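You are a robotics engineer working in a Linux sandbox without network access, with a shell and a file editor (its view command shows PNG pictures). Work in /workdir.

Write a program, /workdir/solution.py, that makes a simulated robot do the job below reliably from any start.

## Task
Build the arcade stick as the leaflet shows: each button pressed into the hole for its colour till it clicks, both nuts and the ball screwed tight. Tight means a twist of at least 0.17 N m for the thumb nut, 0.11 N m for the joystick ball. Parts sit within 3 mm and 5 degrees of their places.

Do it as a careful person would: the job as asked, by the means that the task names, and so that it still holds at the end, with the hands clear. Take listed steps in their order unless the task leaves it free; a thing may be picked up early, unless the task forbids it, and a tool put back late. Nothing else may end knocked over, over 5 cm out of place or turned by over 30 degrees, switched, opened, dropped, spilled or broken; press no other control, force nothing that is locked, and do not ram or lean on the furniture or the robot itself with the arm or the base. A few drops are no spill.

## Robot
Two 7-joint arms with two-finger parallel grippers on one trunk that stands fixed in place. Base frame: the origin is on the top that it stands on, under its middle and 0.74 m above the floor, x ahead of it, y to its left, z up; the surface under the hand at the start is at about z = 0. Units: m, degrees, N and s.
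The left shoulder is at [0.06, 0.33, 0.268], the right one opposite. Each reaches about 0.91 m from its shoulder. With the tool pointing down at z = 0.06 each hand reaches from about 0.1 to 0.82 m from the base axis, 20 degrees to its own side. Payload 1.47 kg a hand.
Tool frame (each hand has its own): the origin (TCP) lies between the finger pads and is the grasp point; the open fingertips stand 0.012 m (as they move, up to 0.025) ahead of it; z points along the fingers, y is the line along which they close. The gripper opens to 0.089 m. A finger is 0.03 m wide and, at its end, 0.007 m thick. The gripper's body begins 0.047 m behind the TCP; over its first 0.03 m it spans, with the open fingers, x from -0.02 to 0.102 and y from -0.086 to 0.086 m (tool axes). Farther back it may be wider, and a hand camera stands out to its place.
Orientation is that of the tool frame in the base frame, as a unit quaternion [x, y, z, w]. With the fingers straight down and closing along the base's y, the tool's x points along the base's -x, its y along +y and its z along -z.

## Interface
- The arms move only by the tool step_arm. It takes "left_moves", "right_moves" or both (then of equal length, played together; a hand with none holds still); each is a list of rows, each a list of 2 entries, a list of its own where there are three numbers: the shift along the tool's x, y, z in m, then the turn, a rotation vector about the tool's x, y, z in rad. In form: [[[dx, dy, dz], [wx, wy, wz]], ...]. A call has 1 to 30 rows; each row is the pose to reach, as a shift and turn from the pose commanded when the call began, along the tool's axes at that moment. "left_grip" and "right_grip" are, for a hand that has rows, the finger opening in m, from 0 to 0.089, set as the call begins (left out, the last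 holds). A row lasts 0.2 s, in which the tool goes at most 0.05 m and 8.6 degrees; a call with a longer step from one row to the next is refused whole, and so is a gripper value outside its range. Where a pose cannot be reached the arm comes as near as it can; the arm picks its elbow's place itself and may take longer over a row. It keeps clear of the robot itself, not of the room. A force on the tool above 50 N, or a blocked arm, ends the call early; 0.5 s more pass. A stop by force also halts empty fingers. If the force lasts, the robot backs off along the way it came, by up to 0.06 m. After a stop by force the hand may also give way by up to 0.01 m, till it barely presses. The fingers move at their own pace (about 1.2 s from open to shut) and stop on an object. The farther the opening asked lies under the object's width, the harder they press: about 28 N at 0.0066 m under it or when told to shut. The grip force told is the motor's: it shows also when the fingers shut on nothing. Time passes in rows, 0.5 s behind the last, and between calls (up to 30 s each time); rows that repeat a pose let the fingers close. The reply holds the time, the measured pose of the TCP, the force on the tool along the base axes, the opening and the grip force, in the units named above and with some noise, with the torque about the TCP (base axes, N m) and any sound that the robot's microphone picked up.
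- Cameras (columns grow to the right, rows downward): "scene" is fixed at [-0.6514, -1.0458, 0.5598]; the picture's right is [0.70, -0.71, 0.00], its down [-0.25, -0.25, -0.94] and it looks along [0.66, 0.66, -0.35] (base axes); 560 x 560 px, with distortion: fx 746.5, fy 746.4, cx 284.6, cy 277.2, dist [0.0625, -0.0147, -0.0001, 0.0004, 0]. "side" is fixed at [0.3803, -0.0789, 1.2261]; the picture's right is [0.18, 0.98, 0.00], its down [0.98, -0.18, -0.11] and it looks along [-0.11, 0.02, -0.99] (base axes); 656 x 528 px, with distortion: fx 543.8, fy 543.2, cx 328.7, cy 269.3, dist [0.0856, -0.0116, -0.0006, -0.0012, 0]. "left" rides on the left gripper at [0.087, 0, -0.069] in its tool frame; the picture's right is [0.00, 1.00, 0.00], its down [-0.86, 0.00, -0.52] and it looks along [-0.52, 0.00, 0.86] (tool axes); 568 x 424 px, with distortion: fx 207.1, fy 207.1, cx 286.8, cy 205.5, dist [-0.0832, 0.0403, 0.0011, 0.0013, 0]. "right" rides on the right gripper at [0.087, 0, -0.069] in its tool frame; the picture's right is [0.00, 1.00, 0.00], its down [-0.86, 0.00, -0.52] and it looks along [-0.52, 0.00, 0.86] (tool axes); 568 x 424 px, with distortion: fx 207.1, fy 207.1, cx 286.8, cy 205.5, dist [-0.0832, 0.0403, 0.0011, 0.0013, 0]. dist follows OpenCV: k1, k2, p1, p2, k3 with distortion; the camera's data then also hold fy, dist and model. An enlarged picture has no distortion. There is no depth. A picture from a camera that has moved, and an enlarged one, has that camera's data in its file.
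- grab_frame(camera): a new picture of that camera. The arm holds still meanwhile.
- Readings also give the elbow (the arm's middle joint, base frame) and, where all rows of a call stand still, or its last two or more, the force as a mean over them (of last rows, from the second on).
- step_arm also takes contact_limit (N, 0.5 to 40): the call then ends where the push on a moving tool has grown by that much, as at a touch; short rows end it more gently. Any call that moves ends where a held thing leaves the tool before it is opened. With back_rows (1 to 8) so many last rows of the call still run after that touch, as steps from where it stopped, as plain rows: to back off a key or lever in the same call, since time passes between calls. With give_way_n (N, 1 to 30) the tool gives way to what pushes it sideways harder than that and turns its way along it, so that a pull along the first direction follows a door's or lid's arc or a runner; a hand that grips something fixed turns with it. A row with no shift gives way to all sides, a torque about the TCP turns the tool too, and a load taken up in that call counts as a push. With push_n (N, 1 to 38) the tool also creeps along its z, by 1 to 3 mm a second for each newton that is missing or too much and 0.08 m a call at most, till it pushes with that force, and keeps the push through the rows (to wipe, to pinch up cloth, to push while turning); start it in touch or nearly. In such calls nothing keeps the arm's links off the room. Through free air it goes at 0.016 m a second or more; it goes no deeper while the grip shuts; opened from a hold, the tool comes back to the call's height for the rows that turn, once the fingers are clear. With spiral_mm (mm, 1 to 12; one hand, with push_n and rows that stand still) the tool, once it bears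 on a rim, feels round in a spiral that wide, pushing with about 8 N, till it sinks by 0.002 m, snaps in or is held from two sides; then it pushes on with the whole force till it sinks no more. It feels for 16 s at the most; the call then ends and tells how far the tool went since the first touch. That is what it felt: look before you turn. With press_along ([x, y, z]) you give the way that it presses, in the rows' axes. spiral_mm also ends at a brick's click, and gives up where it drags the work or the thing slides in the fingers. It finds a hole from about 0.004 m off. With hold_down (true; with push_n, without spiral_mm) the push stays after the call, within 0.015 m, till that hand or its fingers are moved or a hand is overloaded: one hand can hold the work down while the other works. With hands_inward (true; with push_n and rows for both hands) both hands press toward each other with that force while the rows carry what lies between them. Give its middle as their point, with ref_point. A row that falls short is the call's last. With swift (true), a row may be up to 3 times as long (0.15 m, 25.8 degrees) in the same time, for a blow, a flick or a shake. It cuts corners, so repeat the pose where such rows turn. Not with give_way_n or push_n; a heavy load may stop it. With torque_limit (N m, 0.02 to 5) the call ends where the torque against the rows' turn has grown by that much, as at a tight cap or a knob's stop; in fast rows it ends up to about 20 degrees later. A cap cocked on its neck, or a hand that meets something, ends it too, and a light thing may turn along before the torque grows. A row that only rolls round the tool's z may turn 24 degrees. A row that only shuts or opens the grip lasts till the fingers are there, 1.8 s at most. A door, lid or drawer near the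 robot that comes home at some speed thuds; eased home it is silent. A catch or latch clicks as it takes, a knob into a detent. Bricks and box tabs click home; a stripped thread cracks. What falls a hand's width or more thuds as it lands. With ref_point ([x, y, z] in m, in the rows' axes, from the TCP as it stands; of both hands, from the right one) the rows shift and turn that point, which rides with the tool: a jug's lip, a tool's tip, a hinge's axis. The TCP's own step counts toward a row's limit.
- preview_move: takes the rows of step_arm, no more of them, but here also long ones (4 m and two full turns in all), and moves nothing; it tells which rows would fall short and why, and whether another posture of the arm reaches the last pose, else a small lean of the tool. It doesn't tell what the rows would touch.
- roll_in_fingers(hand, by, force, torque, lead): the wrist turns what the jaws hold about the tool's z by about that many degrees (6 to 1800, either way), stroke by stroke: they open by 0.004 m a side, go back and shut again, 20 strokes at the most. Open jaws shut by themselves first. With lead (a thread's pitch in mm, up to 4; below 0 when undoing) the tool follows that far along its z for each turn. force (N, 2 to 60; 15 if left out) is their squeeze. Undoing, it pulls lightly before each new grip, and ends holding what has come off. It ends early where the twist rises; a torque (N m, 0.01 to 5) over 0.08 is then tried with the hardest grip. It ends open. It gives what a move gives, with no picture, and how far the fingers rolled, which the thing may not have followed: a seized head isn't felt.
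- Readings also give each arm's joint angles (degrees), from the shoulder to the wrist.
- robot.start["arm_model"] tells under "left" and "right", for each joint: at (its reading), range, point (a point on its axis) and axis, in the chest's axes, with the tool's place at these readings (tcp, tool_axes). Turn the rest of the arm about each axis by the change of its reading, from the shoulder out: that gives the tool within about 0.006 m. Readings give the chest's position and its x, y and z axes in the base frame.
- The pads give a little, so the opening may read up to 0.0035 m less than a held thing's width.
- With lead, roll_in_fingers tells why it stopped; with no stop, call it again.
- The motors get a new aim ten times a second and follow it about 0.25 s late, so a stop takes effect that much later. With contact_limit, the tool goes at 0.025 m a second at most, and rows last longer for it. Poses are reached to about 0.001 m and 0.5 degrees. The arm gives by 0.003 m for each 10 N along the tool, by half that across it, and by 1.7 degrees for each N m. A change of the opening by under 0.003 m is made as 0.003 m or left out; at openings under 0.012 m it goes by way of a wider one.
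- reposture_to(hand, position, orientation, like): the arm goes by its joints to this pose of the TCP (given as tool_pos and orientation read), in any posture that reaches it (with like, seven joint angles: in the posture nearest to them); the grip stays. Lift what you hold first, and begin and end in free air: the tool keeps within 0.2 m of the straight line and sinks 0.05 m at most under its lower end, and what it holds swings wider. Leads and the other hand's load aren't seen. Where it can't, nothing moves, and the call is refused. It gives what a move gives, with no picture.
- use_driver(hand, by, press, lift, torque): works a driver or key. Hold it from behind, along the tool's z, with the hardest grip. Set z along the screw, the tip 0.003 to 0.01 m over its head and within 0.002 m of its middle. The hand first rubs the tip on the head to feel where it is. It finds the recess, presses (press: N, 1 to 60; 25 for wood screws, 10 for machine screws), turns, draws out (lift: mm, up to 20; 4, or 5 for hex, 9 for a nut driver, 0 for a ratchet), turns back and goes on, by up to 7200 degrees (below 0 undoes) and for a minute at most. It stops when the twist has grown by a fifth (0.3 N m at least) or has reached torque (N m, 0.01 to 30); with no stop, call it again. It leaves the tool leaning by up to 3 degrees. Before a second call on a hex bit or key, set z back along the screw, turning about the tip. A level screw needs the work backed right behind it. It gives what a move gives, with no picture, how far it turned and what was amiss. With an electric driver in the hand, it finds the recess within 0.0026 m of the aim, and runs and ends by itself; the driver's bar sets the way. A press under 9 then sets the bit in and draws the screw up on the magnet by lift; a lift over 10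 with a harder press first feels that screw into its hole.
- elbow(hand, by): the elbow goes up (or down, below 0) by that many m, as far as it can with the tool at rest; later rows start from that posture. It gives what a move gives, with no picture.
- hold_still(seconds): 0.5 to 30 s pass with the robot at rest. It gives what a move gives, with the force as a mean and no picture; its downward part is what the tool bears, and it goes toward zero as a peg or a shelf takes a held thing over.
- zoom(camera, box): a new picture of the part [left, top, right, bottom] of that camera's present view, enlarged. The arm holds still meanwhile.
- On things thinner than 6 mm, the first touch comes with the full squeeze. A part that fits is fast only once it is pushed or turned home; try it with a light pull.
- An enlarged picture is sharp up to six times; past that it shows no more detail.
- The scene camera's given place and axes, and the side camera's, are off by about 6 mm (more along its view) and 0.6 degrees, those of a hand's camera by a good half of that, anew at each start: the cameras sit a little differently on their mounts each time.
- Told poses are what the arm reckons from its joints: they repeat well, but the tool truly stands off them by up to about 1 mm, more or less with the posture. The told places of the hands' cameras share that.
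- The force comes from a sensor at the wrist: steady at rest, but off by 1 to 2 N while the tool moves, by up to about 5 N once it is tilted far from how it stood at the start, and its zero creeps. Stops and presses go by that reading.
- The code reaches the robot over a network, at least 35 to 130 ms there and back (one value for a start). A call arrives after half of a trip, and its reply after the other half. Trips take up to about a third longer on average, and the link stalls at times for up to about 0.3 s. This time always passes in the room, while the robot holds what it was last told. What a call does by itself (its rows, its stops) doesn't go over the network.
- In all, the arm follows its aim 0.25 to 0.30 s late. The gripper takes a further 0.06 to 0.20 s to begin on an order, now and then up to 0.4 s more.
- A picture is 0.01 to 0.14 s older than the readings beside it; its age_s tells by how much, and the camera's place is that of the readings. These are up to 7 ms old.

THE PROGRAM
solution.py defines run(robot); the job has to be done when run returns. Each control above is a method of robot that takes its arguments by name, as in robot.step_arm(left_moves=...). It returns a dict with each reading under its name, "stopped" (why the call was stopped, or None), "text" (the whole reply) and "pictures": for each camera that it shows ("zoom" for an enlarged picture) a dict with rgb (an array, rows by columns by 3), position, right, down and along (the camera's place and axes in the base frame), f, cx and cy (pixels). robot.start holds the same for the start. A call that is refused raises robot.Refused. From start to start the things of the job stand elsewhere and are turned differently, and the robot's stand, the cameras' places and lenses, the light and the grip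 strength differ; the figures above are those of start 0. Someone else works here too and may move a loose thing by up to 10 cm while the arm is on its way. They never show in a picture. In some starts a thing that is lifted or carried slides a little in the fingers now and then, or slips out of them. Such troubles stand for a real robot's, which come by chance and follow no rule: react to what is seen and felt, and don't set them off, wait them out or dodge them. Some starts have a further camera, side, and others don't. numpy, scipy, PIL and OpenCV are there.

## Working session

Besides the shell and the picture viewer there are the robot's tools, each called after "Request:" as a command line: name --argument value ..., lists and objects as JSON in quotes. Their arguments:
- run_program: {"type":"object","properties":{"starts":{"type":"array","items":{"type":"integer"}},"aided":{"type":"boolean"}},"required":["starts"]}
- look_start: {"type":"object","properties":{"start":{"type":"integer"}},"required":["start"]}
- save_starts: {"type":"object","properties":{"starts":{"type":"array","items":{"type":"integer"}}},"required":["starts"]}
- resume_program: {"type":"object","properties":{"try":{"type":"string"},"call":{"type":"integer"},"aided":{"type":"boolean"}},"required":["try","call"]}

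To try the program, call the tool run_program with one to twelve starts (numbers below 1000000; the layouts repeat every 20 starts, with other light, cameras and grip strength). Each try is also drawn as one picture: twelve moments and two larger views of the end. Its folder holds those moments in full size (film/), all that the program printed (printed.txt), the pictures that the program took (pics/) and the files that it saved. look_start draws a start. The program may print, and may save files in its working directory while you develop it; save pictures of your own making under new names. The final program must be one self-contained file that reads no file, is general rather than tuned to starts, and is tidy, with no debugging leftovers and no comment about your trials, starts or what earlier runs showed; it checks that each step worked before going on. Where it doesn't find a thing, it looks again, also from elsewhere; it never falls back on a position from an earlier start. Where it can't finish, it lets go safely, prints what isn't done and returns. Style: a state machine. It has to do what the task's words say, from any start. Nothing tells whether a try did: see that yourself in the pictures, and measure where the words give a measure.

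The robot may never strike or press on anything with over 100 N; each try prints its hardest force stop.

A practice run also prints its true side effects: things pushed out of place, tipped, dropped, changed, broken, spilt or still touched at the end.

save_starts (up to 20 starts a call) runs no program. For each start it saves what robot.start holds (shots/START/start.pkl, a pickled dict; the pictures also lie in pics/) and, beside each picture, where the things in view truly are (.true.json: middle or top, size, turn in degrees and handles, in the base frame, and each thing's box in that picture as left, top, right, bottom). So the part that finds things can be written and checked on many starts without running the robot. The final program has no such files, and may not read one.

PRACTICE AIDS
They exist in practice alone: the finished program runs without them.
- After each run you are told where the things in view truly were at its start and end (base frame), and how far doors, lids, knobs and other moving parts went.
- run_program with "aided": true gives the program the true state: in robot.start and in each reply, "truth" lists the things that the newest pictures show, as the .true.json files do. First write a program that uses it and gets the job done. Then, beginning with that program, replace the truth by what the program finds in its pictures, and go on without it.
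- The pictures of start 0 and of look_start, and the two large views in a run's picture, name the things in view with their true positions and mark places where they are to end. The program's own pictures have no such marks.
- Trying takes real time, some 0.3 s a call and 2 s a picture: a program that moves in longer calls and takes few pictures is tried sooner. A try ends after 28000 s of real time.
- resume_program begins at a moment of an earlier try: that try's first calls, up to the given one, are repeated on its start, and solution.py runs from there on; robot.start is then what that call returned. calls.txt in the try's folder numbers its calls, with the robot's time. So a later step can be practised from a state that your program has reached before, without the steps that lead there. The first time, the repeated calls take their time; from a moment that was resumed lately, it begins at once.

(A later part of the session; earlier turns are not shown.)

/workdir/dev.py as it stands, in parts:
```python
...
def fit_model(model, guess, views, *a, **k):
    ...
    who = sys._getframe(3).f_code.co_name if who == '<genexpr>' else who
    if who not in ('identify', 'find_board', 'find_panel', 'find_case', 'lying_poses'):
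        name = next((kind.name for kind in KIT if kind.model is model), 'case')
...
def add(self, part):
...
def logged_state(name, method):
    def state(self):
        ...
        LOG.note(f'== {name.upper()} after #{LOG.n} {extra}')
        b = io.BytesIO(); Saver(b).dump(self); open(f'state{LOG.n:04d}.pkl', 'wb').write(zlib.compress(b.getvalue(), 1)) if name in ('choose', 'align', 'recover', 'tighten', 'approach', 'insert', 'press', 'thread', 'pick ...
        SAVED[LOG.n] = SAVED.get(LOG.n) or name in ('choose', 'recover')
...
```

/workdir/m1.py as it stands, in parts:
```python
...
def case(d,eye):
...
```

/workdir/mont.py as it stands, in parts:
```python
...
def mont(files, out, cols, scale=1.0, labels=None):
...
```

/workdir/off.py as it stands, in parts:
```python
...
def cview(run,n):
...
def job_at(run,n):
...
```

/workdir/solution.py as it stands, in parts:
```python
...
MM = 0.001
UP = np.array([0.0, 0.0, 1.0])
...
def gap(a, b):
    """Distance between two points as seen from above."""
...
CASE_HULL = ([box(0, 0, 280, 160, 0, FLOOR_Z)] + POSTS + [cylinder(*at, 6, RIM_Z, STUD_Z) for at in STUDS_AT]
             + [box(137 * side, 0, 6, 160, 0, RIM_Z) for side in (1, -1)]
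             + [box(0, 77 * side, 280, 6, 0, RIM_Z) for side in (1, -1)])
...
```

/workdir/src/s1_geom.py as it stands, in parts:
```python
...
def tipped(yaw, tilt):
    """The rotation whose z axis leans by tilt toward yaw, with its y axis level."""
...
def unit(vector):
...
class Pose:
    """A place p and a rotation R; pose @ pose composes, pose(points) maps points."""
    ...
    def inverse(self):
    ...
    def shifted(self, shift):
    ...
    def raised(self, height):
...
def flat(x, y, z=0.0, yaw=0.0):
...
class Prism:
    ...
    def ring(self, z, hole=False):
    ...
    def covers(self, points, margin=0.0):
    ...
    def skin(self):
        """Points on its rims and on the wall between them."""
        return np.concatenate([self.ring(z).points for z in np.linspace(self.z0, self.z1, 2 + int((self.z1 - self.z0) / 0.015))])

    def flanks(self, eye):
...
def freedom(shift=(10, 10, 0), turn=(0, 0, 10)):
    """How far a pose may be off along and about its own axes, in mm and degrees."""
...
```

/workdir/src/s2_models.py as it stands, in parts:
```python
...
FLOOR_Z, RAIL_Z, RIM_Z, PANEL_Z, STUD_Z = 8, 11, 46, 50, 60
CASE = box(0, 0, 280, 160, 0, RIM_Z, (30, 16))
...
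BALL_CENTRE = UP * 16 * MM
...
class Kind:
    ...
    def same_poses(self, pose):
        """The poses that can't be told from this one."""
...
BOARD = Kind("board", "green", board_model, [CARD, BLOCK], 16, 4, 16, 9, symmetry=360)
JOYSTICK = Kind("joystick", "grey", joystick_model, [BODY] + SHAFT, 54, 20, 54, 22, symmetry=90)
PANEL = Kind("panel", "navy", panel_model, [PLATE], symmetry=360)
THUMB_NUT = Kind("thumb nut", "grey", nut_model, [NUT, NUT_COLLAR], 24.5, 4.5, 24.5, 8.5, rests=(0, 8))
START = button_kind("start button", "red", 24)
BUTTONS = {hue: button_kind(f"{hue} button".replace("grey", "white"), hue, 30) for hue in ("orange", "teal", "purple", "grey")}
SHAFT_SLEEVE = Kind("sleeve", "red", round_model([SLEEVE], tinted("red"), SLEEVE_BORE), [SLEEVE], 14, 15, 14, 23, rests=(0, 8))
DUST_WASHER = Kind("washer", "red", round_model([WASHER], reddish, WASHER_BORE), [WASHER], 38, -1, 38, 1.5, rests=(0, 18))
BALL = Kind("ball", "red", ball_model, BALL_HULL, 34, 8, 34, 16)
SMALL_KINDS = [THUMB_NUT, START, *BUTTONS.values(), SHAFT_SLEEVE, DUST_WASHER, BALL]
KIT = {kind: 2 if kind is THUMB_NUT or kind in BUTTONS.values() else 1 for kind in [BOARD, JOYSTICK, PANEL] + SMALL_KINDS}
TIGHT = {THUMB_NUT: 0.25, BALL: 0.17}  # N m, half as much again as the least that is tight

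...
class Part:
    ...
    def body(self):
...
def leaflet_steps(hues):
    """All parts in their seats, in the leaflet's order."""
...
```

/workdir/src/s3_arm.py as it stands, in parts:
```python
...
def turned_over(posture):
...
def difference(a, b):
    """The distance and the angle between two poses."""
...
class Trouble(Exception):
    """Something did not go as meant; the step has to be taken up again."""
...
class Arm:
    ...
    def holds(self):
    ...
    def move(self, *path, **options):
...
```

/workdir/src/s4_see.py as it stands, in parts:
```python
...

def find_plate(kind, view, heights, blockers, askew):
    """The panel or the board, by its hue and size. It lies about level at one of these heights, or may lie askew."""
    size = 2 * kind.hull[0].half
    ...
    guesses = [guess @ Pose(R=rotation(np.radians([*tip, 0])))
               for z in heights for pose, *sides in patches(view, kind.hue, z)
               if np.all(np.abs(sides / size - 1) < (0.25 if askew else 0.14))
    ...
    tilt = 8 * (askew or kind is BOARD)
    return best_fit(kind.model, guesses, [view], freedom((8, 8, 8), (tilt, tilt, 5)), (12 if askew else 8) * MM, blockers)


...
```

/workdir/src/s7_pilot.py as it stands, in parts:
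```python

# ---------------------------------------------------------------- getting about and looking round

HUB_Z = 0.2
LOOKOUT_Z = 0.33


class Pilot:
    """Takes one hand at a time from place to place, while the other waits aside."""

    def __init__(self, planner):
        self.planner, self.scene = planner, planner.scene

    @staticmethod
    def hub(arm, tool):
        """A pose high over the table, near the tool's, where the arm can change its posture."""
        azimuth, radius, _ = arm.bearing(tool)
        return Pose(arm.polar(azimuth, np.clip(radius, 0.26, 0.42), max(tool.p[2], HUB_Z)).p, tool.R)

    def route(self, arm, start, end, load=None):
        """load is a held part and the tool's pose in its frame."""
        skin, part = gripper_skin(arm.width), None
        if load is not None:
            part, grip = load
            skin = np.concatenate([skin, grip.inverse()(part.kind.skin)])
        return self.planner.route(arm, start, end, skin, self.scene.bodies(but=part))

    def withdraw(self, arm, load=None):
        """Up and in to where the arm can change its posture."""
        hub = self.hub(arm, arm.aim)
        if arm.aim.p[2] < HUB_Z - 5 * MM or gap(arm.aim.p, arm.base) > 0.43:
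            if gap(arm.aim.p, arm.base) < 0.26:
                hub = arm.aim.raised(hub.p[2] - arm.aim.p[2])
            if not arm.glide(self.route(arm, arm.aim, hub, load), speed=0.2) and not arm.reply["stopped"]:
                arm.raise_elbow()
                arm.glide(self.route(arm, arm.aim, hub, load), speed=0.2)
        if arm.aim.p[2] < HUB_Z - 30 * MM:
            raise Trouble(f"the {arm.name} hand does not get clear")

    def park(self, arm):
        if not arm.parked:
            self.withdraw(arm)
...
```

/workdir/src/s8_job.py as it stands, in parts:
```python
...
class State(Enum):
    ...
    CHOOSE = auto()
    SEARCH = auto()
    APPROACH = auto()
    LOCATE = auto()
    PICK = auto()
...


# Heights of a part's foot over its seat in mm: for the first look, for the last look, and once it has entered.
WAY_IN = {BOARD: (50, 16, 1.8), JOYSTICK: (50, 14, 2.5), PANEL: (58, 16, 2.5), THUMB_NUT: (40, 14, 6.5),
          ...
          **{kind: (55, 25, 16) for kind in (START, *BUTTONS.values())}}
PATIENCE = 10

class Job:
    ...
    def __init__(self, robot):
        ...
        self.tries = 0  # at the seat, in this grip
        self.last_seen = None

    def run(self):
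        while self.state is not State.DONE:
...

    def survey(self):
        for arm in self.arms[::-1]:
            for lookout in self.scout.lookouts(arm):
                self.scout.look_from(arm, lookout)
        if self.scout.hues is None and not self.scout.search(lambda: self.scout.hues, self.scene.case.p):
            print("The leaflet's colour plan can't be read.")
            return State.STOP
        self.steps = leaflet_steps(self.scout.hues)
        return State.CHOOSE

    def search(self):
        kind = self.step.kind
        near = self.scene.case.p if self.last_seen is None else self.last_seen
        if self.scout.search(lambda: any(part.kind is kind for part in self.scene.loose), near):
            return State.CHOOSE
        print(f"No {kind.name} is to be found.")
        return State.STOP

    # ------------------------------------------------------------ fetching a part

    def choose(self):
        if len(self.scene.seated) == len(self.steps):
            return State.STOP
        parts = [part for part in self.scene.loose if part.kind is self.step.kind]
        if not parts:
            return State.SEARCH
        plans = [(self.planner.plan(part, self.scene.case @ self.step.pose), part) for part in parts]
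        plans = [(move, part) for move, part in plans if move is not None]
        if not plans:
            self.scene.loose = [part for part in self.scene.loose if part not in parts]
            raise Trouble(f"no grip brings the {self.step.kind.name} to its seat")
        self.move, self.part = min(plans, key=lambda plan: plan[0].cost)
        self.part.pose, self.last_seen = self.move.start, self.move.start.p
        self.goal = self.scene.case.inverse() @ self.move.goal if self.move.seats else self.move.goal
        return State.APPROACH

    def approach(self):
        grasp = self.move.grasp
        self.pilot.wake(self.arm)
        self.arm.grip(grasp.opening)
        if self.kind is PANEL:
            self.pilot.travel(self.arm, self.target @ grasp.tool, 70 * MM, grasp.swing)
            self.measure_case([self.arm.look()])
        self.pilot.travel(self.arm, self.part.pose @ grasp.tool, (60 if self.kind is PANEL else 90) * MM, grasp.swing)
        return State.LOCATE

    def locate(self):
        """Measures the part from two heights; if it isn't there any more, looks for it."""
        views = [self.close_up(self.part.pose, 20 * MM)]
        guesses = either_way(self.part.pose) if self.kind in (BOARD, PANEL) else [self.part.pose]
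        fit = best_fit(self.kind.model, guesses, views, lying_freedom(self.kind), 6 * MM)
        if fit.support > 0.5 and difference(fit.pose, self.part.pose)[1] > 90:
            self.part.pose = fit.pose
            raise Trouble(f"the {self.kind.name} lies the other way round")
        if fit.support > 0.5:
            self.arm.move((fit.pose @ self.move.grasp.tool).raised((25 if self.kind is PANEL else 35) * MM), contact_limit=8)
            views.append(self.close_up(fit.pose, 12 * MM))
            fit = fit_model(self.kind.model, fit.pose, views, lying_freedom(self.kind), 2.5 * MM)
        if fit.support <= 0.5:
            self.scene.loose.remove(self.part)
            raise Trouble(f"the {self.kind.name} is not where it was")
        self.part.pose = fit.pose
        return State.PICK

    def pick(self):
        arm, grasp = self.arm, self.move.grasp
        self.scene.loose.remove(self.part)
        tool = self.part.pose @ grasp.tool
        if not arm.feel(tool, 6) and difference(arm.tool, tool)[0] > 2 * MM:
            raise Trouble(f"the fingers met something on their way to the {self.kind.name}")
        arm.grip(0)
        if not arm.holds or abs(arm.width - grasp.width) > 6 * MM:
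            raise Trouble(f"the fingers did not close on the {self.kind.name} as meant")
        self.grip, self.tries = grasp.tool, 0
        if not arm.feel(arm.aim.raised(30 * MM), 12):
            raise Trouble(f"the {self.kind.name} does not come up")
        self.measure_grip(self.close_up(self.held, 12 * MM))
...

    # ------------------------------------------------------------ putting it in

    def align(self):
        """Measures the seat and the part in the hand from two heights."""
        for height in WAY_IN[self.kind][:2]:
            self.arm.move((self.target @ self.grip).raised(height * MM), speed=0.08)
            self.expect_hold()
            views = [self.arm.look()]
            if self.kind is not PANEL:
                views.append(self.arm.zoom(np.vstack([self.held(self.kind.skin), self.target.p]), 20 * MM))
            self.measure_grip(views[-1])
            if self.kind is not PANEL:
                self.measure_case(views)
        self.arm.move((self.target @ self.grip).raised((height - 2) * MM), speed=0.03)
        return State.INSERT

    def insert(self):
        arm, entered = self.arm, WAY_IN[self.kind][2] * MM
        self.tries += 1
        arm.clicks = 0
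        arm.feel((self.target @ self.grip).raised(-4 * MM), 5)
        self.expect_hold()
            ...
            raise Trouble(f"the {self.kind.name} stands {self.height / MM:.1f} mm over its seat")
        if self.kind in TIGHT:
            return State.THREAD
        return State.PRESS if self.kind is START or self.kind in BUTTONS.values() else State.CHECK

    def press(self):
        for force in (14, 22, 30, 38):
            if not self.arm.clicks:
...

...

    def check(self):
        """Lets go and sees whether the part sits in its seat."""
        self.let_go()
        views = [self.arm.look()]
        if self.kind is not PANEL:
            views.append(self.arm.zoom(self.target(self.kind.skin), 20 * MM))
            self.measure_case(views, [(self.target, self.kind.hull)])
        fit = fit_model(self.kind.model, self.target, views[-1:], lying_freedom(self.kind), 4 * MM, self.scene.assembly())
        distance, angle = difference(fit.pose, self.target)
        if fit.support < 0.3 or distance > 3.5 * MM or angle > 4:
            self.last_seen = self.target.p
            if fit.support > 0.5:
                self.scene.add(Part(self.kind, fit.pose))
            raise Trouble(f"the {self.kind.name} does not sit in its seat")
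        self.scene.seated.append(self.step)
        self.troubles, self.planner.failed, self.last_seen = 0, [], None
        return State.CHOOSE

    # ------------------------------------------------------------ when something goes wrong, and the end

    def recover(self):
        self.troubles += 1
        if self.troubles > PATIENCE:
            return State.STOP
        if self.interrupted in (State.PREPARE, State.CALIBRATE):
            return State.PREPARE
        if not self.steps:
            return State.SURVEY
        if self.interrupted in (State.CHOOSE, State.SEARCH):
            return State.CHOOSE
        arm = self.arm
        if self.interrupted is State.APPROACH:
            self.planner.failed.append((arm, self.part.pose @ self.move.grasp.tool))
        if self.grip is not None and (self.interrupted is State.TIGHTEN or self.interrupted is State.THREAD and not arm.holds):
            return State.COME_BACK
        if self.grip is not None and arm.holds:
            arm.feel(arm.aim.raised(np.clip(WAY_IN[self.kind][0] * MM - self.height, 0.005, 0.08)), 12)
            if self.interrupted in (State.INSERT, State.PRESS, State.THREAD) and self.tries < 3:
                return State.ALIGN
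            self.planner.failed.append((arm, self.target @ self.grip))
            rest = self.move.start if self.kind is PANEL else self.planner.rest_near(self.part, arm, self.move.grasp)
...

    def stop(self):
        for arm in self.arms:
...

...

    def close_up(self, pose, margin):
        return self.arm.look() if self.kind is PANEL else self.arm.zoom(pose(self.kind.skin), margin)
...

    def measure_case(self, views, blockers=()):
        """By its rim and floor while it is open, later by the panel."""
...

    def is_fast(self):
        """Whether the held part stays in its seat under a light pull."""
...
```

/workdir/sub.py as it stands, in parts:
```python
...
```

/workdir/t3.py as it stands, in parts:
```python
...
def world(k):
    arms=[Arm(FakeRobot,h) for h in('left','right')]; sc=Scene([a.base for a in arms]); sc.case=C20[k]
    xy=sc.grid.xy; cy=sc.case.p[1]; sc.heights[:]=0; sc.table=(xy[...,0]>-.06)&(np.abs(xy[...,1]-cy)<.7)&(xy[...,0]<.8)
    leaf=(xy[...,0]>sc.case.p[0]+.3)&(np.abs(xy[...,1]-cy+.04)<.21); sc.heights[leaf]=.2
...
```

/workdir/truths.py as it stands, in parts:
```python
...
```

```bash
cd /workdir && python3 - <<'EOF'
from sub import sub
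sub('s1','''        """Points on its rims and on the wall between them."""
        return np.concatenate([self.ring(z).points for z in np.linspace(self.z0, self.z1, 2 + int((self.z1 - self.z0) / 0.015))])
''','''        """Points on its rims, on the wall between them and on its floor."""
        rings = [self.ring(z).points for z in np.linspace(self.z0, self.z1, 2 + int((self.z1 - self.z0) / 0.015))]
        spans = [np.linspace(low, high, 2 + int((high - low) / 0.02))[1:-1] for low, high in zip(rings[0].min(0), rings[0].max(0))]
        floor = np.stack(np.meshgrid(spans[0], spans[1], self.z0), axis=-1).reshape(-1, 3)
        return np.concatenate(rings + [floor[self.covers(floor)]])
''')
s=open('src/s7_pilot.py').read()
open('src/s7_pilot.py','w').write('''

# ---------------------------------------------------------------- getting about and looking round

HUB_Z = 0.2
LOOKOUT_Z = 0.33


class Pilot:
    """Takes one hand at a time from place to place, while the other waits aside."""

    def __init__(self, planner):
        self.planner, self.scene, self.router = planner, planner.scene, Router(planner)

    @staticmethod
    def hub(arm, tool):
        """A pose high over the table, near the tool's, where the arm can change its posture."""
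        radii = gap([tool.p, tool([0, 0, -0.2])], arm.base)
        outward = max(0.26 - radii.min(), min(0.0, 0.42 - radii.max()))
        return tool.shifted(unit((tool.p - arm.base) * [1, 1, 0]) * outward + UP * max(0.0, HUB_Z - tool.p[2]))

    def follow(self, arm, target, height, load):
        """Goes by rows to that height over target, if they also reach down to it; tells whether they do."""
        for path in self.router.routes(arm, target.raised(height), load):
            if arm.can_follow(path + [target]):
                arm.move(*path, speed=0.2 if load is None else 0.125)
                return True
        return False

    def withdraw(self, arm, load=None):
        """Goes to where the arm can change its posture."""
        hub = self.hub(arm, arm.aim)
        if difference(hub, arm.aim)[0] < 15 * MM:
            return
        above = arm.aim.raised(hub.p[2] - arm.aim.p[2])
        if not any(self.follow(arm, goal, 0.0, load) for goal in (hub, above)):
            arm.raise_elbow()
            arm.glide(self.router.routes(arm, hub, load)[0])
        if arm.aim.p[2] < HUB_Z - 30 * MM:
            raise Trouble(f"the {arm.name} hand does not get clear")

    def park(self, arm):
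        if not arm.parked:
            self.withdraw(arm)
            beside_case = 0.0 if self.scene.case is None else self.scene.case.p[1] + 0.12
            azimuth = -65 if arm.name == "right" else np.degrees(np.arcsin(np.clip(beside_case / 0.38, -0.1, 0.95)))
            arm.reposture(arm.polar(azimuth, 0.38, LOOKOUT_Z))
            arm.parked = True

    def wake(self, arm):
        self.park(self.planner.other(arm))
        arm.parked = False

    def visit(self, arm, lookout, at_once=False):
        """Goes to a pose high over the table; tells whether the arm got there."""
        self.wake(arm)
        if not at_once:
            self.withdraw(arm)
        try:
            arm.reposture(lookout)
        except Trouble:
            return False
        return True

    def travel(self, arm, target, height, swing=0, load=None, opening=None):
        """Goes to that height over target, in a posture that gets down to it."""
        self.wake(arm)
        if load is not None and self.follow(arm, target, height, load):
            return
        self.withdraw(arm, load)
        if opening is not None and abs(opening - arm.width) > 3 * MM:
            arm.grip(opening)
        hub, posture = self.hub(arm, target), arm.chain.posture(target, swing)
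        ways = [(hub, arm.chain.posture(hub, swing)), (target.raised(HUB_Z - target.p[2]), posture)]
        for hub, posture in ways[::-1] if posture is not None and turned_over(posture) else ways:
            try:
                arm.reposture(hub, posture)
            except Trouble:
                if load is not None and not arm.holds:
                    raise
                continue
            if self.follow(arm, target, height, load):
                return
        raise Trouble(f"the {arm.name} arm finds no way to its place")


class Scout:
    """Finds the parts and the leaflet's colour plan, and enters them in the scene."""

    def __init__(self, pilot):
        self.pilot, self.scene, self.arms = pilot, pilot.scene, pilot.planner.arms
        self.hues = None
        self.lost = None  # the kind that may lie in any way, and on the case too
        self.dismissed = []

    def lookouts(self, arm, radius=0.36, turn=0, lean=22):
        """A fan of poses that overlooks the arm's share of the table."""
        side = 1 if arm.name == "left" else -1
        poses = [arm.polar(side * azimuth, radius, LOOKOUT_Z, turn, lean) for azimuth in range(-75, 101, 25)]
        return [pose for pose in poses if abs(pose.p[1] - self.scene.case.p[1]) < 0.6]

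    def lookouts_over(self, place):
        """The arm that is best placed for it, and poses that look down on place from three sides."""
        arm = min(self.arms, key=lambda arm: self.pilot.planner.distance_cost(arm, place) - (not arm.parked))
        azimuth, radius, _ = arm.bearing(Pose(place))
        z = 0.25 if self.lost is PANEL else HUB_Z
        return arm, [arm.polar(azimuth, np.clip(radius, 0.26, 0.52), z, turn) for turn in (0, 120, -120)]

    def look(self, arm):
        view = arm.look()
        self.scene.carve(view)
        self.notice_plates(arm, view)
        for corners in leaflet_plans(view) if self.hues is None else []:
            self.hues = self.hues or read_plan(arm.zoom(corners, 8 * MM))
        self.notice_blobs(arm, view, Grid(view.pose.p - 0.42, view.pose.p + 0.42, 2 * MM), 0)
        if self.scene.covered and self.lost in SMALL_KINDS and self.scene.lacks(self.lost):
            self.notice_blobs(arm, view, Grid(self.scene.case.p - 0.18, self.scene.case.p + 0.18, 2 * MM), PANEL_Z)

    def notice_plates(self, arm, view):
        for kind, usual, others in ((PANEL, 28, (4, 50, 70)), (BOARD, 8, (20, 45))):
            if self.scene.lacks(kind):
                fit = find_plate(kind, view, [usual], False)
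                if kind is self.lost and fit.support < 0.85:
                    fit = find_plate(kind, view, [usual, *others], True)
                if fit.support > 0.6:
                    zoom = arm.zoom(fit.pose(kind.skin), 8 * MM)
                    fit = best_fit(kind.model, either_way(fit.pose), [zoom], lying_freedom(kind, fit.pose), 3 * MM)
                    self.scene.add(Part(kind, fit.pose))

    def notice_blobs(self, arm, view, grid, level):
        """Looks closer at what may be a missing part, and at what has turned up on the bare table."""
        scene = self.scene
        known = scene.bodies() + [(scene.case, [CASE])] * (level == 0)
        for hue, place, area in blobs(view, grid, level * MM, known):
            kinds = [JOYSTICK] if hue == "grey" and area > 2000 else [kind for kind in SMALL_KINDS if kind.hue == hue]
            if level:
                levels = {kind: (PANEL_Z, PANEL_Z - 21) for kind in kinds if kind is self.lost and scene.over_case(place)}
            else:
                wanted = any(scene.lacks(kind) for kind in kinds) or scene.grid.read(scene.heights, place) == 0
                levels = {kind: kind.rests for kind in kinds if wanted and not scene.over_case(place)}
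            if levels and self.is_new(place) and not self.examine(arm, [place], levels, 65 if area > 2000 else 40):
                self.dismissed.append(place)

    def is_new(self, place):
        known = any(gap(part.pose(part.kind.middle), place) < min(part.kind.radius, 35 * MM) + 3 * MM for part in self.scene.loose)
        in_reach = place[0] > -0.08 and min(gap(place, arm.base) for arm in self.arms) < 0.72
        return in_reach and not known and sum(gap(place, other) < 15 * MM for other in self.dismissed) < 3

    def examine(self, arm, places, levels, margin):
        """Enters the part that an enlarged view shows at one of the places; tells whether there is one."""
        on_case = self.scene.over_case(places[0])
        blockers = [body for body in self.scene.assembly() if body[1] in (CASE_HULL, PANEL.hull) and on_case]
        part = identify(arm.zoom(places, margin * MM), places, levels, self.lost, blockers)
        if part is not None:
            self.scene.add(part)
        return part is not None

    def examine_case(self, arm, seat, near):
        """Looks for the lost part where it makes no patch of its own: at its seat, and in the open case."""
        kind = seat.kind
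        if kind in (BOARD, PANEL) or not self.scene.lacks(kind) or not self.scene.over_case(near):
            return
        middle, z = seat.pose(kind.middle), seat.pose.p[2] / MM
        if gap(middle, near) < 50 * MM:
            self.examine(arm, [middle], {kind: (z, z + 4) + (z + 24.5,) * (kind is DUST_WASHER)}, 45)
        if kind is JOYSTICK and self.scene.lacks(kind):
            steps = np.array([0, -14, 14, -28, 28]) * MM
            self.examine(arm, [np.array([near[0] + x, near[1] + y, 0.03]) for x in steps for y in steps], {kind: (11,)}, 45)

    def search_round(self, seat, near):
        """Looks for a lost part round the place where it was last."""
        arm, lookouts = self.lookouts_over(near)
        for lookout in lookouts:
            if self.scene.lacks(seat.kind) and self.pilot.visit(arm, lookout):
                self.look(arm)
                self.examine_case(arm, seat, near)

    def search(self, found, near):
        """Looks from more and more places, first at what lies round near, till found() holds."""
        for radius, turn, lean in ((0.36, 0, 22), (0.30, 0, 0), (0.40, 90, 0), (0.40, -90, 0), (0.42, 180, 15)):
            self.dismissed = []
            for arm in sorted(self.arms, key=lambda arm: gap(arm.base, near)):
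                for lookout in sorted(self.lookouts(arm, radius, turn, lean), key=lambda pose: gap(pose.p, near)):
                    if self.pilot.visit(arm, lookout):
                        self.look(arm)
                    if found():
                        return True
        return False

    def find_bore(self, ball):
        """Sets the ball's pose by its bore; tells whether that shows from any side."""
        arm, lookouts = self.lookouts_over(ball.pose.p)
        for lookout in lookouts:
            if self.pilot.visit(arm, lookout):
                view = arm.zoom(ball.skin, 10 * MM)
                upright = Pose(ball.pose(BALL_CENTRE) - BALL_CENTRE)
                ball.pose = fit_model(ball_model, upright, [view], freedom((5, 5, 2), (0, 0, 0)), 6 * MM).pose
                pose = ball_attitude(view, ball.pose)
                if pose is not None:
                    ball.pose = pose
                    return True
        return False
''')
sub('s4','''def find_plate(kind, view, heights, blockers, askew):
    """The panel or the board, by its hue and size. It lies about level at one of these heights, or may lie askew."""''','''def find_plate(kind, view, heights, askew):
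    """The panel or the board, by its hue and size. It lies about level at one of these heights, or may lie askew."""''')
sub('s4','patches(view, kind.hue, z)','patches(view, kind.hue, z * MM)')
sub('s4','(12 if askew else 8) * MM, blockers)','(12 if askew else 8) * MM)')

s=open('src/s8_job.py').read()
def rep(a,b,new):
    global s
    i=s.index(a); j=s.index(b,i); s=s[:i]+new+s[j:]
s=s.replace('    SEARCH = auto()\n','    SEARCH = auto()\n    FIND_BORE = auto()\n')
rep('# Heights of a part','PATIENCE','''# Heights of a part's foot over its seat in mm: for each look on its way in, and once it has entered.
WAY_IN = {BOARD: ([16], 1.8), JOYSTICK: ([14], 2.5), PANEL: ([48, 16], 2.5), THUMB_NUT: ([15], 6.5),
          SHAFT_SLEEVE: ([47], 2.5), DUST_WASHER: ([42, 28], 2.5), BALL: ([13], 4.8),
          **{kind: ([26], 16) for kind in (START, *BUTTONS.values())}}
''')
s=s.replace('''        self.last_seen = None

    def run''','''        self.last_seen = None  # where the part of this step was last
        self.ball_is_askew = False

    def run''')
rep('    def survey(self)','    def approach','''    def survey(self):
        for arm in self.arms[::-1]:
            for lookout in self.scout.lookouts(arm):
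                if self.pilot.visit(arm, lookout):
                    self.scout.look(arm)
        if self.scout.hues is None and not self.scout.search(lambda: self.scout.hues, self.scene.case.p):
            print("The leaflet's colour plan can't be read.")
            return State.STOP
        self.steps = leaflet_steps(self.scout.hues)
        return State.CHOOSE

    def search(self):
        """Looks for the part of this step: round where it was last, and everywhere if no other of its kind is at hand."""
        kind, scout = self.step.kind, self.scout
        scout.lost, scout.dismissed = kind, []
        if self.last_seen is not None:
            scout.search_round(Part(kind, self.scene.case @ self.step.pose), self.last_seen)
        if not self.candidates() and not scout.search(self.candidates, self.scene.case.p if self.last_seen is None else self.last_seen):
            print(f"No {kind.name} is to be found.")
            return State.STOP
        return State.FIND_BORE if kind is BALL else State.CHOOSE

    def find_bore(self):
        """A ball that hides its bore counts as upright; if that has proved wrong, it is given a quarter turn."""
        ball = self.candidates()[0]
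        if not self.scout.find_bore(ball) and self.ball_is_askew:
            ball.pose = Pose(ball.pose(2 * BALL_CENTRE), tipped(0, 180))
        self.ball_is_askew = False
        return State.CHOOSE

    # ------------------------------------------------------------ fetching a part

    def choose(self):
        if len(self.scene.seated) == len(self.steps):
            return State.STOP
        parts, seat = self.candidates(), self.scene.case @ self.step.pose
        if not parts:
            return State.SEARCH
        if self.step.kind in LAID_IN and self.sits(parts[0].pose, self.step.kind, seat):
            self.scene.loose.remove(parts[0])
            return self.next_step()
        parts = [part for part in parts if self.scene.over_case(part.pose.p)] or parts
        plans = [(self.planner.plan(part, seat), part) for part in parts]
        plans = [(move, part) for move, part in plans if move is not None]
        if not plans:
            self.scene.loose = [part for part in self.scene.loose if part not in parts]
            self.last_seen, self.planner.failed = parts[0].pose.p, []
            raise Trouble(f"no grip brings the {self.step.kind.name} to its seat")
        self.move, self.part = min(plans, key=lambda plan: plan[0].cost)
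        self.part.pose, self.last_seen = self.move.start, self.move.start.p
        self.goal = self.scene.case.inverse() @ self.move.goal if self.move.seats else self.move.goal
        return State.APPROACH

''')
rep('    def approach','    # ------------------------------------------------------------ putting it in','''    def approach(self):
        arm, grasp = self.arm, self.move.grasp
        if self.kind is PANEL and not self.scene.over_case(self.part.pose.p):
            self.pilot.travel(arm, self.target @ grasp.tool, 70 * MM, grasp.swing, opening=grasp.opening)
            self.measure_case([arm.look()])
        height = (60 if self.kind is PANEL else 90) * MM
        self.pilot.travel(arm, self.part.pose @ grasp.tool, height, grasp.swing, opening=grasp.opening)
        return State.LOCATE

    def locate(self):
        """Looks round, and measures the part from two heights."""
        kind, part = self.kind, self.part
        self.scout.look(self.arm)
        blockers = self.scene.assembly() if self.scene.over_case(part.pose.p) else ()
        views = [self.close_up(part.pose, 20 * MM)]
        guesses = either_way(part.pose) if kind in (BOARD, PANEL) else [part.pose]
        fit = best_fit(kind.model, guesses, views, lying_freedom(kind, part.pose), 6 * MM, blockers)
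        if fit.support > 0.5 and difference(fit.pose, part.pose)[1] > 90:
            part.pose = fit.pose
            return State.CHOOSE
        if fit.support > 0.5:
            self.arm.move((fit.pose @ self.move.grasp.tool).raised((25 if kind is PANEL else 35) * MM), contact_limit=8)
            views.append(self.close_up(fit.pose, 12 * MM))
            fit = fit_model(kind.model, fit.pose, views, lying_freedom(kind, part.pose), 2.5 * MM, blockers)
        self.scene.loose = [other for other in self.scene.loose if other is not part]
        if fit.support <= 0.5:
            raise Trouble(f"the {kind.name} is not where it was")
        part.pose = fit.pose
        return State.PICK

    def pick(self):
        arm, grasp = self.arm, self.move.grasp
        tool = self.part.pose @ grasp.tool
        if not arm.feel(tool, 6) and difference(arm.tool, tool)[0] > 2 * MM:
            raise Trouble(f"the fingers met something on their way to the {self.kind.name}")
        arm.grip(0)
        if not arm.holds or abs(arm.width - grasp.width) > 6 * MM:
            raise Trouble(f"the fingers did not close on the {self.kind.name} as meant")
        self.grip, self.tries = grasp.tool, 0
        if not arm.feel(arm.aim.raised((7 if self.kind in SMALL_KINDS else 12) * MM), 12):
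            raise Trouble(f"the {self.kind.name} does not come up")
        self.measure_grip(self.close_up(self.held, 12 * MM))
        return State.CARRY

    def carry(self):
        height = WAY_IN[self.kind][0][0] if self.move.seats else 14
        self.pilot.travel(self.arm, self.target @ self.grip, height * MM, self.move.grasp.swing, (self.part, self.grip))
        return State.ALIGN if self.move.seats else State.SET_DOWN

    def set_down(self):
        self.arm.feel((self.target @ self.grip).raised(-8 * MM), 4)
        self.expect_hold()
        self.last_seen = self.held(self.kind.middle)
        self.let_go()
        return State.SEARCH

''')
rep('    def align','        self.tries += 1','''    def align(self):
        """Measures the seat and the part in the hand, and centres the one over the other."""
        for height in WAY_IN[self.kind][0]:
            self.arm.move((self.target @ self.grip).raised(height * MM), speed=0.05)
            self.expect_hold()
            views = [self.arm.look()]
            if self.kind is not PANEL:
                views.append(self.arm.zoom(np.vstack([self.held(self.kind.skin), self.target.p]), 20 * MM))
            self.measure_grip(views[-1])
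            if self.kind is not PANEL:
                self.measure_case(views)
            if gap(self.held.p, self.target.p) > 6 * MM:
                return State.CARRY
            self.arm.move((self.target @ self.grip).raised((height - 2) * MM), speed=0.03)
        return State.INSERT

    def insert(self):
        arm, entered = self.arm, WAY_IN[self.kind][1] * MM
''')
s=s.replace('''        if self.kind in TIGHT:
            return State.THREAD
        return State.PRESS if self.kind is START or self.kind in BUTTONS.values() else State.CHECK''','''        return State.CHECK if self.kind in LAID_IN else State.THREAD if self.kind in TIGHT else State.PRESS''')
s=s.replace('for force in (14, 22, 30, 38):','for force in (14, 22, 30, 38, 38):')
s=s.replace('''        arm.grip(grasp.opening)
        self.pilot.travel(arm, part @ grasp.tool, 35 * MM)''','''        arm.grip(grasp.width + 10 * MM)
        self.pilot.travel(arm, part @ grasp.tool, 35 * MM, opening=grasp.opening)''')
rep('    def check(self)','    def stop(self)','''    def check(self):
        """Lets go and sees whether the part sits in its seat; where it doesn't show well, from other sides too."""
        arm, kind = self.arm, self.kind
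        self.let_go()
        self.last_seen = self.target.p
        for lookout in [None] + self.scout.lookouts_over(self.target.p, arm):
            if lookout is None or self.pilot.visit(arm, lookout):
                view = self.close_up(self.target, 20 * MM)
                fit = fit_model(kind.model, self.target, [view], lying_freedom(kind, self.target), 4 * MM, self.scene.assembly())
                if fit.support > 0.3 and self.sits(fit.pose, kind, self.target):
                    return self.next_step()
        raise Trouble(f"the {kind.name} does not sit in its seat")

    # ------------------------------------------------------------ when something goes wrong, and the end

    def recover(self):
        self.troubles += 1
        if self.troubles > PATIENCE:
            return State.STOP
        if self.interrupted in (State.PREPARE, State.CALIBRATE):
            return State.PREPARE
        if not self.steps:
            return State.SURVEY
        if self.interrupted in (State.CHOOSE, State.SEARCH, State.FIND_BORE):
            return State.CHOOSE
        arm = self.arm
        if self.grip is None:
            if self.interrupted in (State.APPROACH, State.PICK):
                self.planner.failed.append((arm, self.part.pose @ self.move.grasp.tool))
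        elif self.interrupted is State.TIGHTEN or self.interrupted is State.THREAD and not arm.holds:
            return State.COME_BACK
        elif arm.holds:
            return self.retreat()
        else:
            self.last_seen, self.grip = self.held(self.kind.middle), None
        if arm.width < self.move.grasp.opening - 5 * MM:
            arm.grip(max(arm.width + 4 * MM, release_opening(self.kind, self.move.grasp)))
        arm.glide([arm.aim.raised(np.clip(0.14 - arm.aim.p[2], 0.005, 0.06))], speed=0.1)
        return State.SEARCH if self.scene.lacks(self.kind) else State.CHOOSE

    def retreat(self):
        """With the part still in the hand: tries its seat again, or puts it down for a new grip."""
        arm = self.arm
        at_seat = self.interrupted in (State.INSERT, State.PRESS, State.THREAD)
        arm.feel(arm.aim.raised(max(WAY_IN[self.kind][0][0] * MM - self.height, 0.005) if at_seat else 0.01), 12)
        if at_seat and self.tries < 3:
            return State.ALIGN
        self.ball_is_askew = at_seat and self.kind is BALL
        self.planner.failed.append((arm, self.target @ self.grip))
        rest = self.move.start if self.kind is PANEL else self.planner.rest_near(self.part, arm, self.move.grasp)
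        self.move, self.goal = replace(self.move, seats=False), rest
        return State.CARRY

''')
s=s.replace('''    def close_up(self, pose, margin):''','''    def candidates(self):
        return [part for part in self.scene.loose if part.kind is self.step.kind]

    @staticmethod
    def sits(pose, kind, seat):
        """Whether a part at that pose is in its seat."""
        distance, angle = min((difference(pose, same) for same in kind.same_poses(seat)), key=lambda apart: apart[1])
        return distance < 3.5 * MM and (pose.tilt if kind in SMALL_KINDS else angle) < 4

    def next_step(self):
        self.scene.seated.append(self.step)
        self.troubles, self.planner.failed, self.last_seen, self.scout.lost = 0, [], None, None
        return State.CHOOSE

    def close_up(self, pose, margin):''')
rep('    def measure_case','    def is_fast','''    def measure_case(self, views):
        """By its rim and floor while it is open, later by the panel; if it has been moved, all round its place."""
        scene = self.scene
        model, level = (panel_model, PANEL_Z * MM) if scene.covered else (case_model, 0.0)
        blockers = [body for body in scene.assembly()[1:] if body[1] is not PANEL.hull]
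        blockers += [(self.held, self.kind.hull)] if self.grip is not None else []
        guess = flat(*scene.case.p[:2], level, scene.case.yaw)
        fit = fit_model(model, guess, views, freedom((3, 3, 2), (0, 0, 1)), 4 * MM, blockers)
        if fit.support < 0.35:
            shifts = itertools.product(np.arange(-0.1, 0.11, 0.02), repeat=2)
            guesses = [guess @ flat(*shift) for shift in shifts]
            fit = best_fit(model, guesses, views[:1], freedom((10, 10, 1), (0, 0, 5)), 12 * MM, blockers)
        if fit.support < 0.35:
            raise Trouble("the case is not where it was")
        scene.case = fit.pose.raised(-level)

''')
open('src/s8_job.py','w').write(s)
sub('s7','''    def lookouts_over(self, place):
        """The arm that is best placed for it, and poses that look down on place from three sides."""
        arm = min(self.arms, key=lambda arm: self.pilot.planner.distance_cost(arm, place) - (not arm.parked))
''','''    def arm_for(self, place):
        return min(self.arms, key=lambda arm: self.pilot.planner.distance_cost(arm, place) + arm.parked)

    def lookouts_over(self, place, arm):
        """Poses that look down on place from three sides."""
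''')
sub('s7','        return arm, [arm.polar(azimuth, np.clip','        return [arm.polar(azimuth, np.clip')
sub('s7','''        arm, lookouts = self.lookouts_over(near)
        for lookout in lookouts:''','''        arm = self.arm_for(near)
        for lookout in self.lookouts_over(near, arm):''')
sub('s7','''        arm, lookouts = self.lookouts_over(ball.pose.p)
        for lookout in lookouts:''','''        arm = self.arm_for(ball.pose.p)
        for lookout in self.lookouts_over(ball.pose.p, arm):''')
sub('s2','TIGHT = {','LAID_IN = (BOARD, JOYSTICK, PANEL, SHAFT_SLEEVE, DUST_WASHER)\nTIGHT = {')
sub('t3.py','sc.heights[:]=0; sc.table=(xy[...,0]>-.06)&(np.abs(xy[...,1]-cy)<.7)&(xy[...,0]<.8)','sc.heights[:]=0; sc.ground[(xy[...,0]>-.06)&(np.abs(xy[...,1]-cy)<.7)&(xy[...,0]<.8)]=0')
sub('dev.py',"'find_board', 'find_panel',","'find_plate',")
sub('dev.py',"if name in ('choose', 'align', 'recover', 'tighten', 'approach', 'insert', 'press', 'thread', 'pick', 'search')","if name in ('choose', 'align', 'recover', 'tighten', 'approach', 'insert', 'press', 'thread', 'pick', 'search', 'carry')")
EOF
(python3 t3.py 0 1 2 3 4 5 6 7 8 9 > /tmp/a.txt 2>&1 &  python3 t3.py 10 11 12 13 14 15 16 17 18 19 > /tmp/b.txt 2>&1; wait); cat /tmp/a.txt /tmp/b.txt | sed 's/ \(ora\|tea\|whi\|pur\):/ b/g'
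```

```text
0 8s boa:l1 joy:r0 pan:r3[57,98,w18] thu:r1 thu:r1 sta:r1 br1 bl1 bl1 br1 br1 br5 br3 br5 sle:r1 was:r4
1 11s boa:l0 joy:l2 pan:l5[78,-177,w18] thu:l1 thu:r1 sta:l1 br2 bl1 bl1 br1 bl4 bl*6/l2 br*7/l3 bl5 sle:l5 was:l7
2 7s boa:l1 joy:l2 pan:l4[114,-174,w53] thu:l1 thu:l2 sta:l1 bl1 bl1 bl1 br1 bl*5/l1 bl3 bl3 br3 sle:l1 was:l6
3 10s boa:l0 joy:l2 pan:l4[51,125,w13] thu:l1 thu:l1 sta:l3 br4 bl1 br1 br1 br5 br3 br5 br*7/r3 sle:l2 was:l7
4 10s boa:l1 joy:l0 pan:l4[116,-174,w53] thu:l1 thu:l5 sta:l3 bl1 bl1 bl1 br1 bl1 br3 br3 br5 sle:r*3l0 was:l4
5 10s boa:l1 joy:r0 pan:r3[79,114,w53] thu:r2 thu:r5 sta:l1 br1 br1 br1 br1 bl*9/l1 br3 br6 br*7/r3 sle:r3 was:r4
6 9s boa:l0 joy:l2 pan:l5[83,-177,w18] thu:l4 thu:l5 sta:l2 bl1 bl1 br1 br1 bl*6/l2 bl2 bl3 bl4 sle:l2 was:l7
7 6s boa:l0 joy:l0 pan:l5[-153,-75,w40] thu:r1 thu:r1 sta:r1 br2 bl1 br1 br1 bl1 br3 br5 br3 sle:r2 was:r4
8 10s boa:l1 joy:l0 pan:l4[102,-157,w53] thu:l1 thu:l5 sta:l2 bl1 bl1 br1 br1 br4 br5 br4 bl3 sle:l1 was:r5
9 7s boa:r1 joy:r0 pan:l3[-90,-57,w40] thu:r1 thu:r3 sta:r1 br1 br1 br1 br2 br*5/r1 br*6/r2 br*7/r3 br4 sle:r0 was:r4
10 10s boa:l0 joy:l2 pan:l5[90,-177,w18] thu:l1 thu:l2 sta:l1 bl1 br1 br3 br1 bl2 br*6/l2 br4 bl*7/l3 sle:l3 was:l6
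11 9s boa:r1 joy:r1 pan:r3[84,133,w53] thu:r1 thu:r8 sta:r1 br1 br1 br1 br1 br2 br4 br8 br7 sle:r1 was:r4
12 5s boa:l0 joy:l2 pan:l4[72,135,w13] thu:l1 thu:r1 sta:r1 br1 bl1 br1 bl1 br4 br2 br3 br3 sle:l1 was:r4
13 9s boa:l1 joy:l0 pan:l4[43,127,w13] thu:l1 thu:r1 sta:l1 br1 bl1 br1 br1 br1 br6 bl4 br4 sle:l1 was:r5
14 6s boa:l1 joy:l1 pan:l4[45,108,w13] thu:l1 thu:l1 sta:l1 bl3 bl1 bl1 br1 bl1 bl2 br4 bl3 sle:l1 was:l5
15 8s boa:l1 joy:l0 pan:l4[47,108,w13] thu:l1 thu:r1 sta:l2 bl1 bl1 bl1 bl2 bl1 br5 bl5 bl5 sle:r*3l0 was:l5
16 9s boa:l1 joy:l0 pan:l4[132,-157,w53] thu:l3 thu:r1 sta:l1 bl1 br1 br3 bl1 br1 bl3 bl6 bl*7/l3 sle:l1 was:r5
17 8s boa:l1 joy:l0 pan:l4[43,127,w13] thu:r*5/l1 thu:r*5/l1 sta:l1 br1 bl1 br1 br1 bl1 br2 bl3 br7 sle:l0 was:r5
18 7s boa:l1 joy:l0 pan:l4[61,127,w13] thu:l1 thu:r1 sta:l2 br1 br1 br3 br1 bl1 br4 br3 br*7/r3 sle:r7 was:r5
19 8s boa:l0 joy:l1 pan:l4[52,127,w13] thu:l1 thu:r1 sta:r*5/l1 br1 br1 bl1 br1 br4 br2 br3 br5 sle:l0 was:r5
```

```bash
cd /workdir && python3 - <<'EOF'
from sub import sub
sub('s8','''            if lookout is None or self.pilot.visit(arm, lookout):
                view = self.close_up(self.target, 20 * MM)
''','''            if lookout is None or self.pilot.visit(arm, lookout):
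                if lookout is not None and kind is not PANEL:
                    self.measure_case([arm.look()])
                view = self.close_up(self.target, 20 * MM)
''')
EOF
cat > t4.py <<'EOF'
exec(open('off.py').read())
import sys,time
def surveyed(run):
    L=open(f'runs/{run}/log.txt').read().split('\n')
    a=next(i for i,l in enumerate(L) if l.startswith('== SURVEY')); b=next(i for i,l in enumerate(L) if l.startswith('== CHOOSE'))
    n=int(re.search(r'#(\d+)',L[b])[1]); old=job_at(run,n)
    sc=Scene([x.base for x in old.arms]); sc.case=old.scene.case; sc.erase(sc.case,[CASE])
    views=[cview(run,int(l.split()[0][1:])) for l in L[a:b] if ' grab ' in l]
    for v in views: sc.carve(v)
    for p in old.scene.loose: sc.add(p)
    return old.arms,sc,Planner(old.arms,sc),views
def picture(sc,tops):
    im=cv2.applyColorMap(np.uint8(np.clip((tops+.01)/.11,0,1)*255),cv2.COLORMAP_TURBO); im[tops==0]=235
    return cv2.resize(im,None,fx=2,fy=2,interpolation=cv2.INTER_NEAREST)
if __name__=='__main__':
  ims=[]
  for run in sys.argv[1:]:
    arms,sc,pl,views=surveyed(run); ro=Router(pl); im=picture(sc,sc.tops()); out=[]
    for step in leaflet_steps(['orange','teal','grey','purple','teal','purple','orange','grey']):
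        for n in range(3):
            c=[(pl.plan(p,sc.case@step.pose),p) for p in sc.loose if p.kind is step.kind]; c=[x for x in c if x[0]]
            if not c: out.append('NONE'); break
            m,p=min(c,key=lambda x:x[0].cost); sc.loose.remove(p); m.arm.aim=(m.start@m.grasp.tool).raised(.007); m.arm.reply={f'{m.arm.name}_width':m.grasp.width}
            t=time.time(); path=ro.routes(m.arm,(m.goal@m.grasp.tool).raised(WAY_IN[p.kind][0][0]*MM if m.seats else .014),(p,m.grasp.tool))[0]; t=time.time()-t
            feet=np.array([(T@m.grasp.tool.inverse()).p for T in path]); px=np.int32((feet[:,:2]-sc.grid.low)/sc.grid.step*2)
            for u,v,z in zip(px,px[1:],feet[1:,2]): cv2.line(im,tuple(u),tuple(v),(0,140,0) if z<.012 else (0,0,0) if z<.05 else (255,0,255),1)
            out.append(f'{p.kind.name[:3]}:{len(path)}/{np.mean(feet[:,2]<.012):.1f}/{feet[:,2].max()*1e3:.0f}')
            if m.seats: break
            p.pose=m.goal; sc.add(p)
        sc.seated.append(step)
    print(run,f'{t:.1f}s',*out)
    cy=int((sc.case.p[1]+1.1)/.002); ims.append(np.ascontiguousarray(np.rot90(im[max(cy-330,0):cy+330,60:520])[:, ::-1]))
  mont(ims,'my/a.png',2,1.0,sys.argv[1:])
EOF
python3 t4.py 027_start65 027_start69 027_start61 027_start68
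```

```text
027_start65 0.2s boa:46/0.0/68 joy:13/0.0/51 pan:17/0.0/102 thu:43/0.3/65 thu:36/0.1/65 sta:9/0.0/55 ora:28/0.2/64 tea:26/0.2/60 whi:19/0.1/64 pur:26/0.7/60 tea:12/0.0/68 pur:23/0.1/108 ora:23/0.4/64 NONE sle:50/0.6/91 was:35/0.2/92 bal:20/0.2/91
027_start69 0.2s boa:25/0.0/68 joy:22/0.1/51 pan:18/0.0/102 thu:33/0.1/65 thu:24/0.0/65 sta:14/0.1/55 ora:31/0.3/108 tea:19/0.1/91 whi:34/0.5/60 pur:28/0.6/64 NONE pur:19/0.3/31 pur:18/0.2/64 NONE whi:44/0.7/64 sle:36/0.5/92 was:32/0.2/92 bal:48/0.3/91
027_start61 0.2s boa:45/0.0/68 joy:24/0.0/51 pan:27/0.0/98 thu:34/0.4/65 thu:14/0.3/65 sta:30/0.6/55 ora:51/0.7/55 tea:26/0.3/58 whi:13/0.2/64 pur:21/0.6/60 tea:37/0.6/60 pur:8/0.1/47 pur:21/0.3/60 ora:12/0.9/14 ora:23/0.4/64 whi:23/0.1/108 sle:37/0.5/152 was:31/0.1/92 bal:31/0.2/91
027_start68 0.2s boa:24/0.0/65 joy:15/0.1/51 pan:25/0.0/98 thu:36/0.1/91 thu:32/0.0/201 sta:38/0.4/55 ora:27/0.2/55 tea:27/0.2/60 whi:26/0.6/60 pur:32/0.8/64 tea:38/0.6/60 pur:26/0.7/60 ora:38/0.6/60 whi:21/0.3/68 sle:19/0.0/92 was:34/0.2/92 bal:42/0.5/91
```

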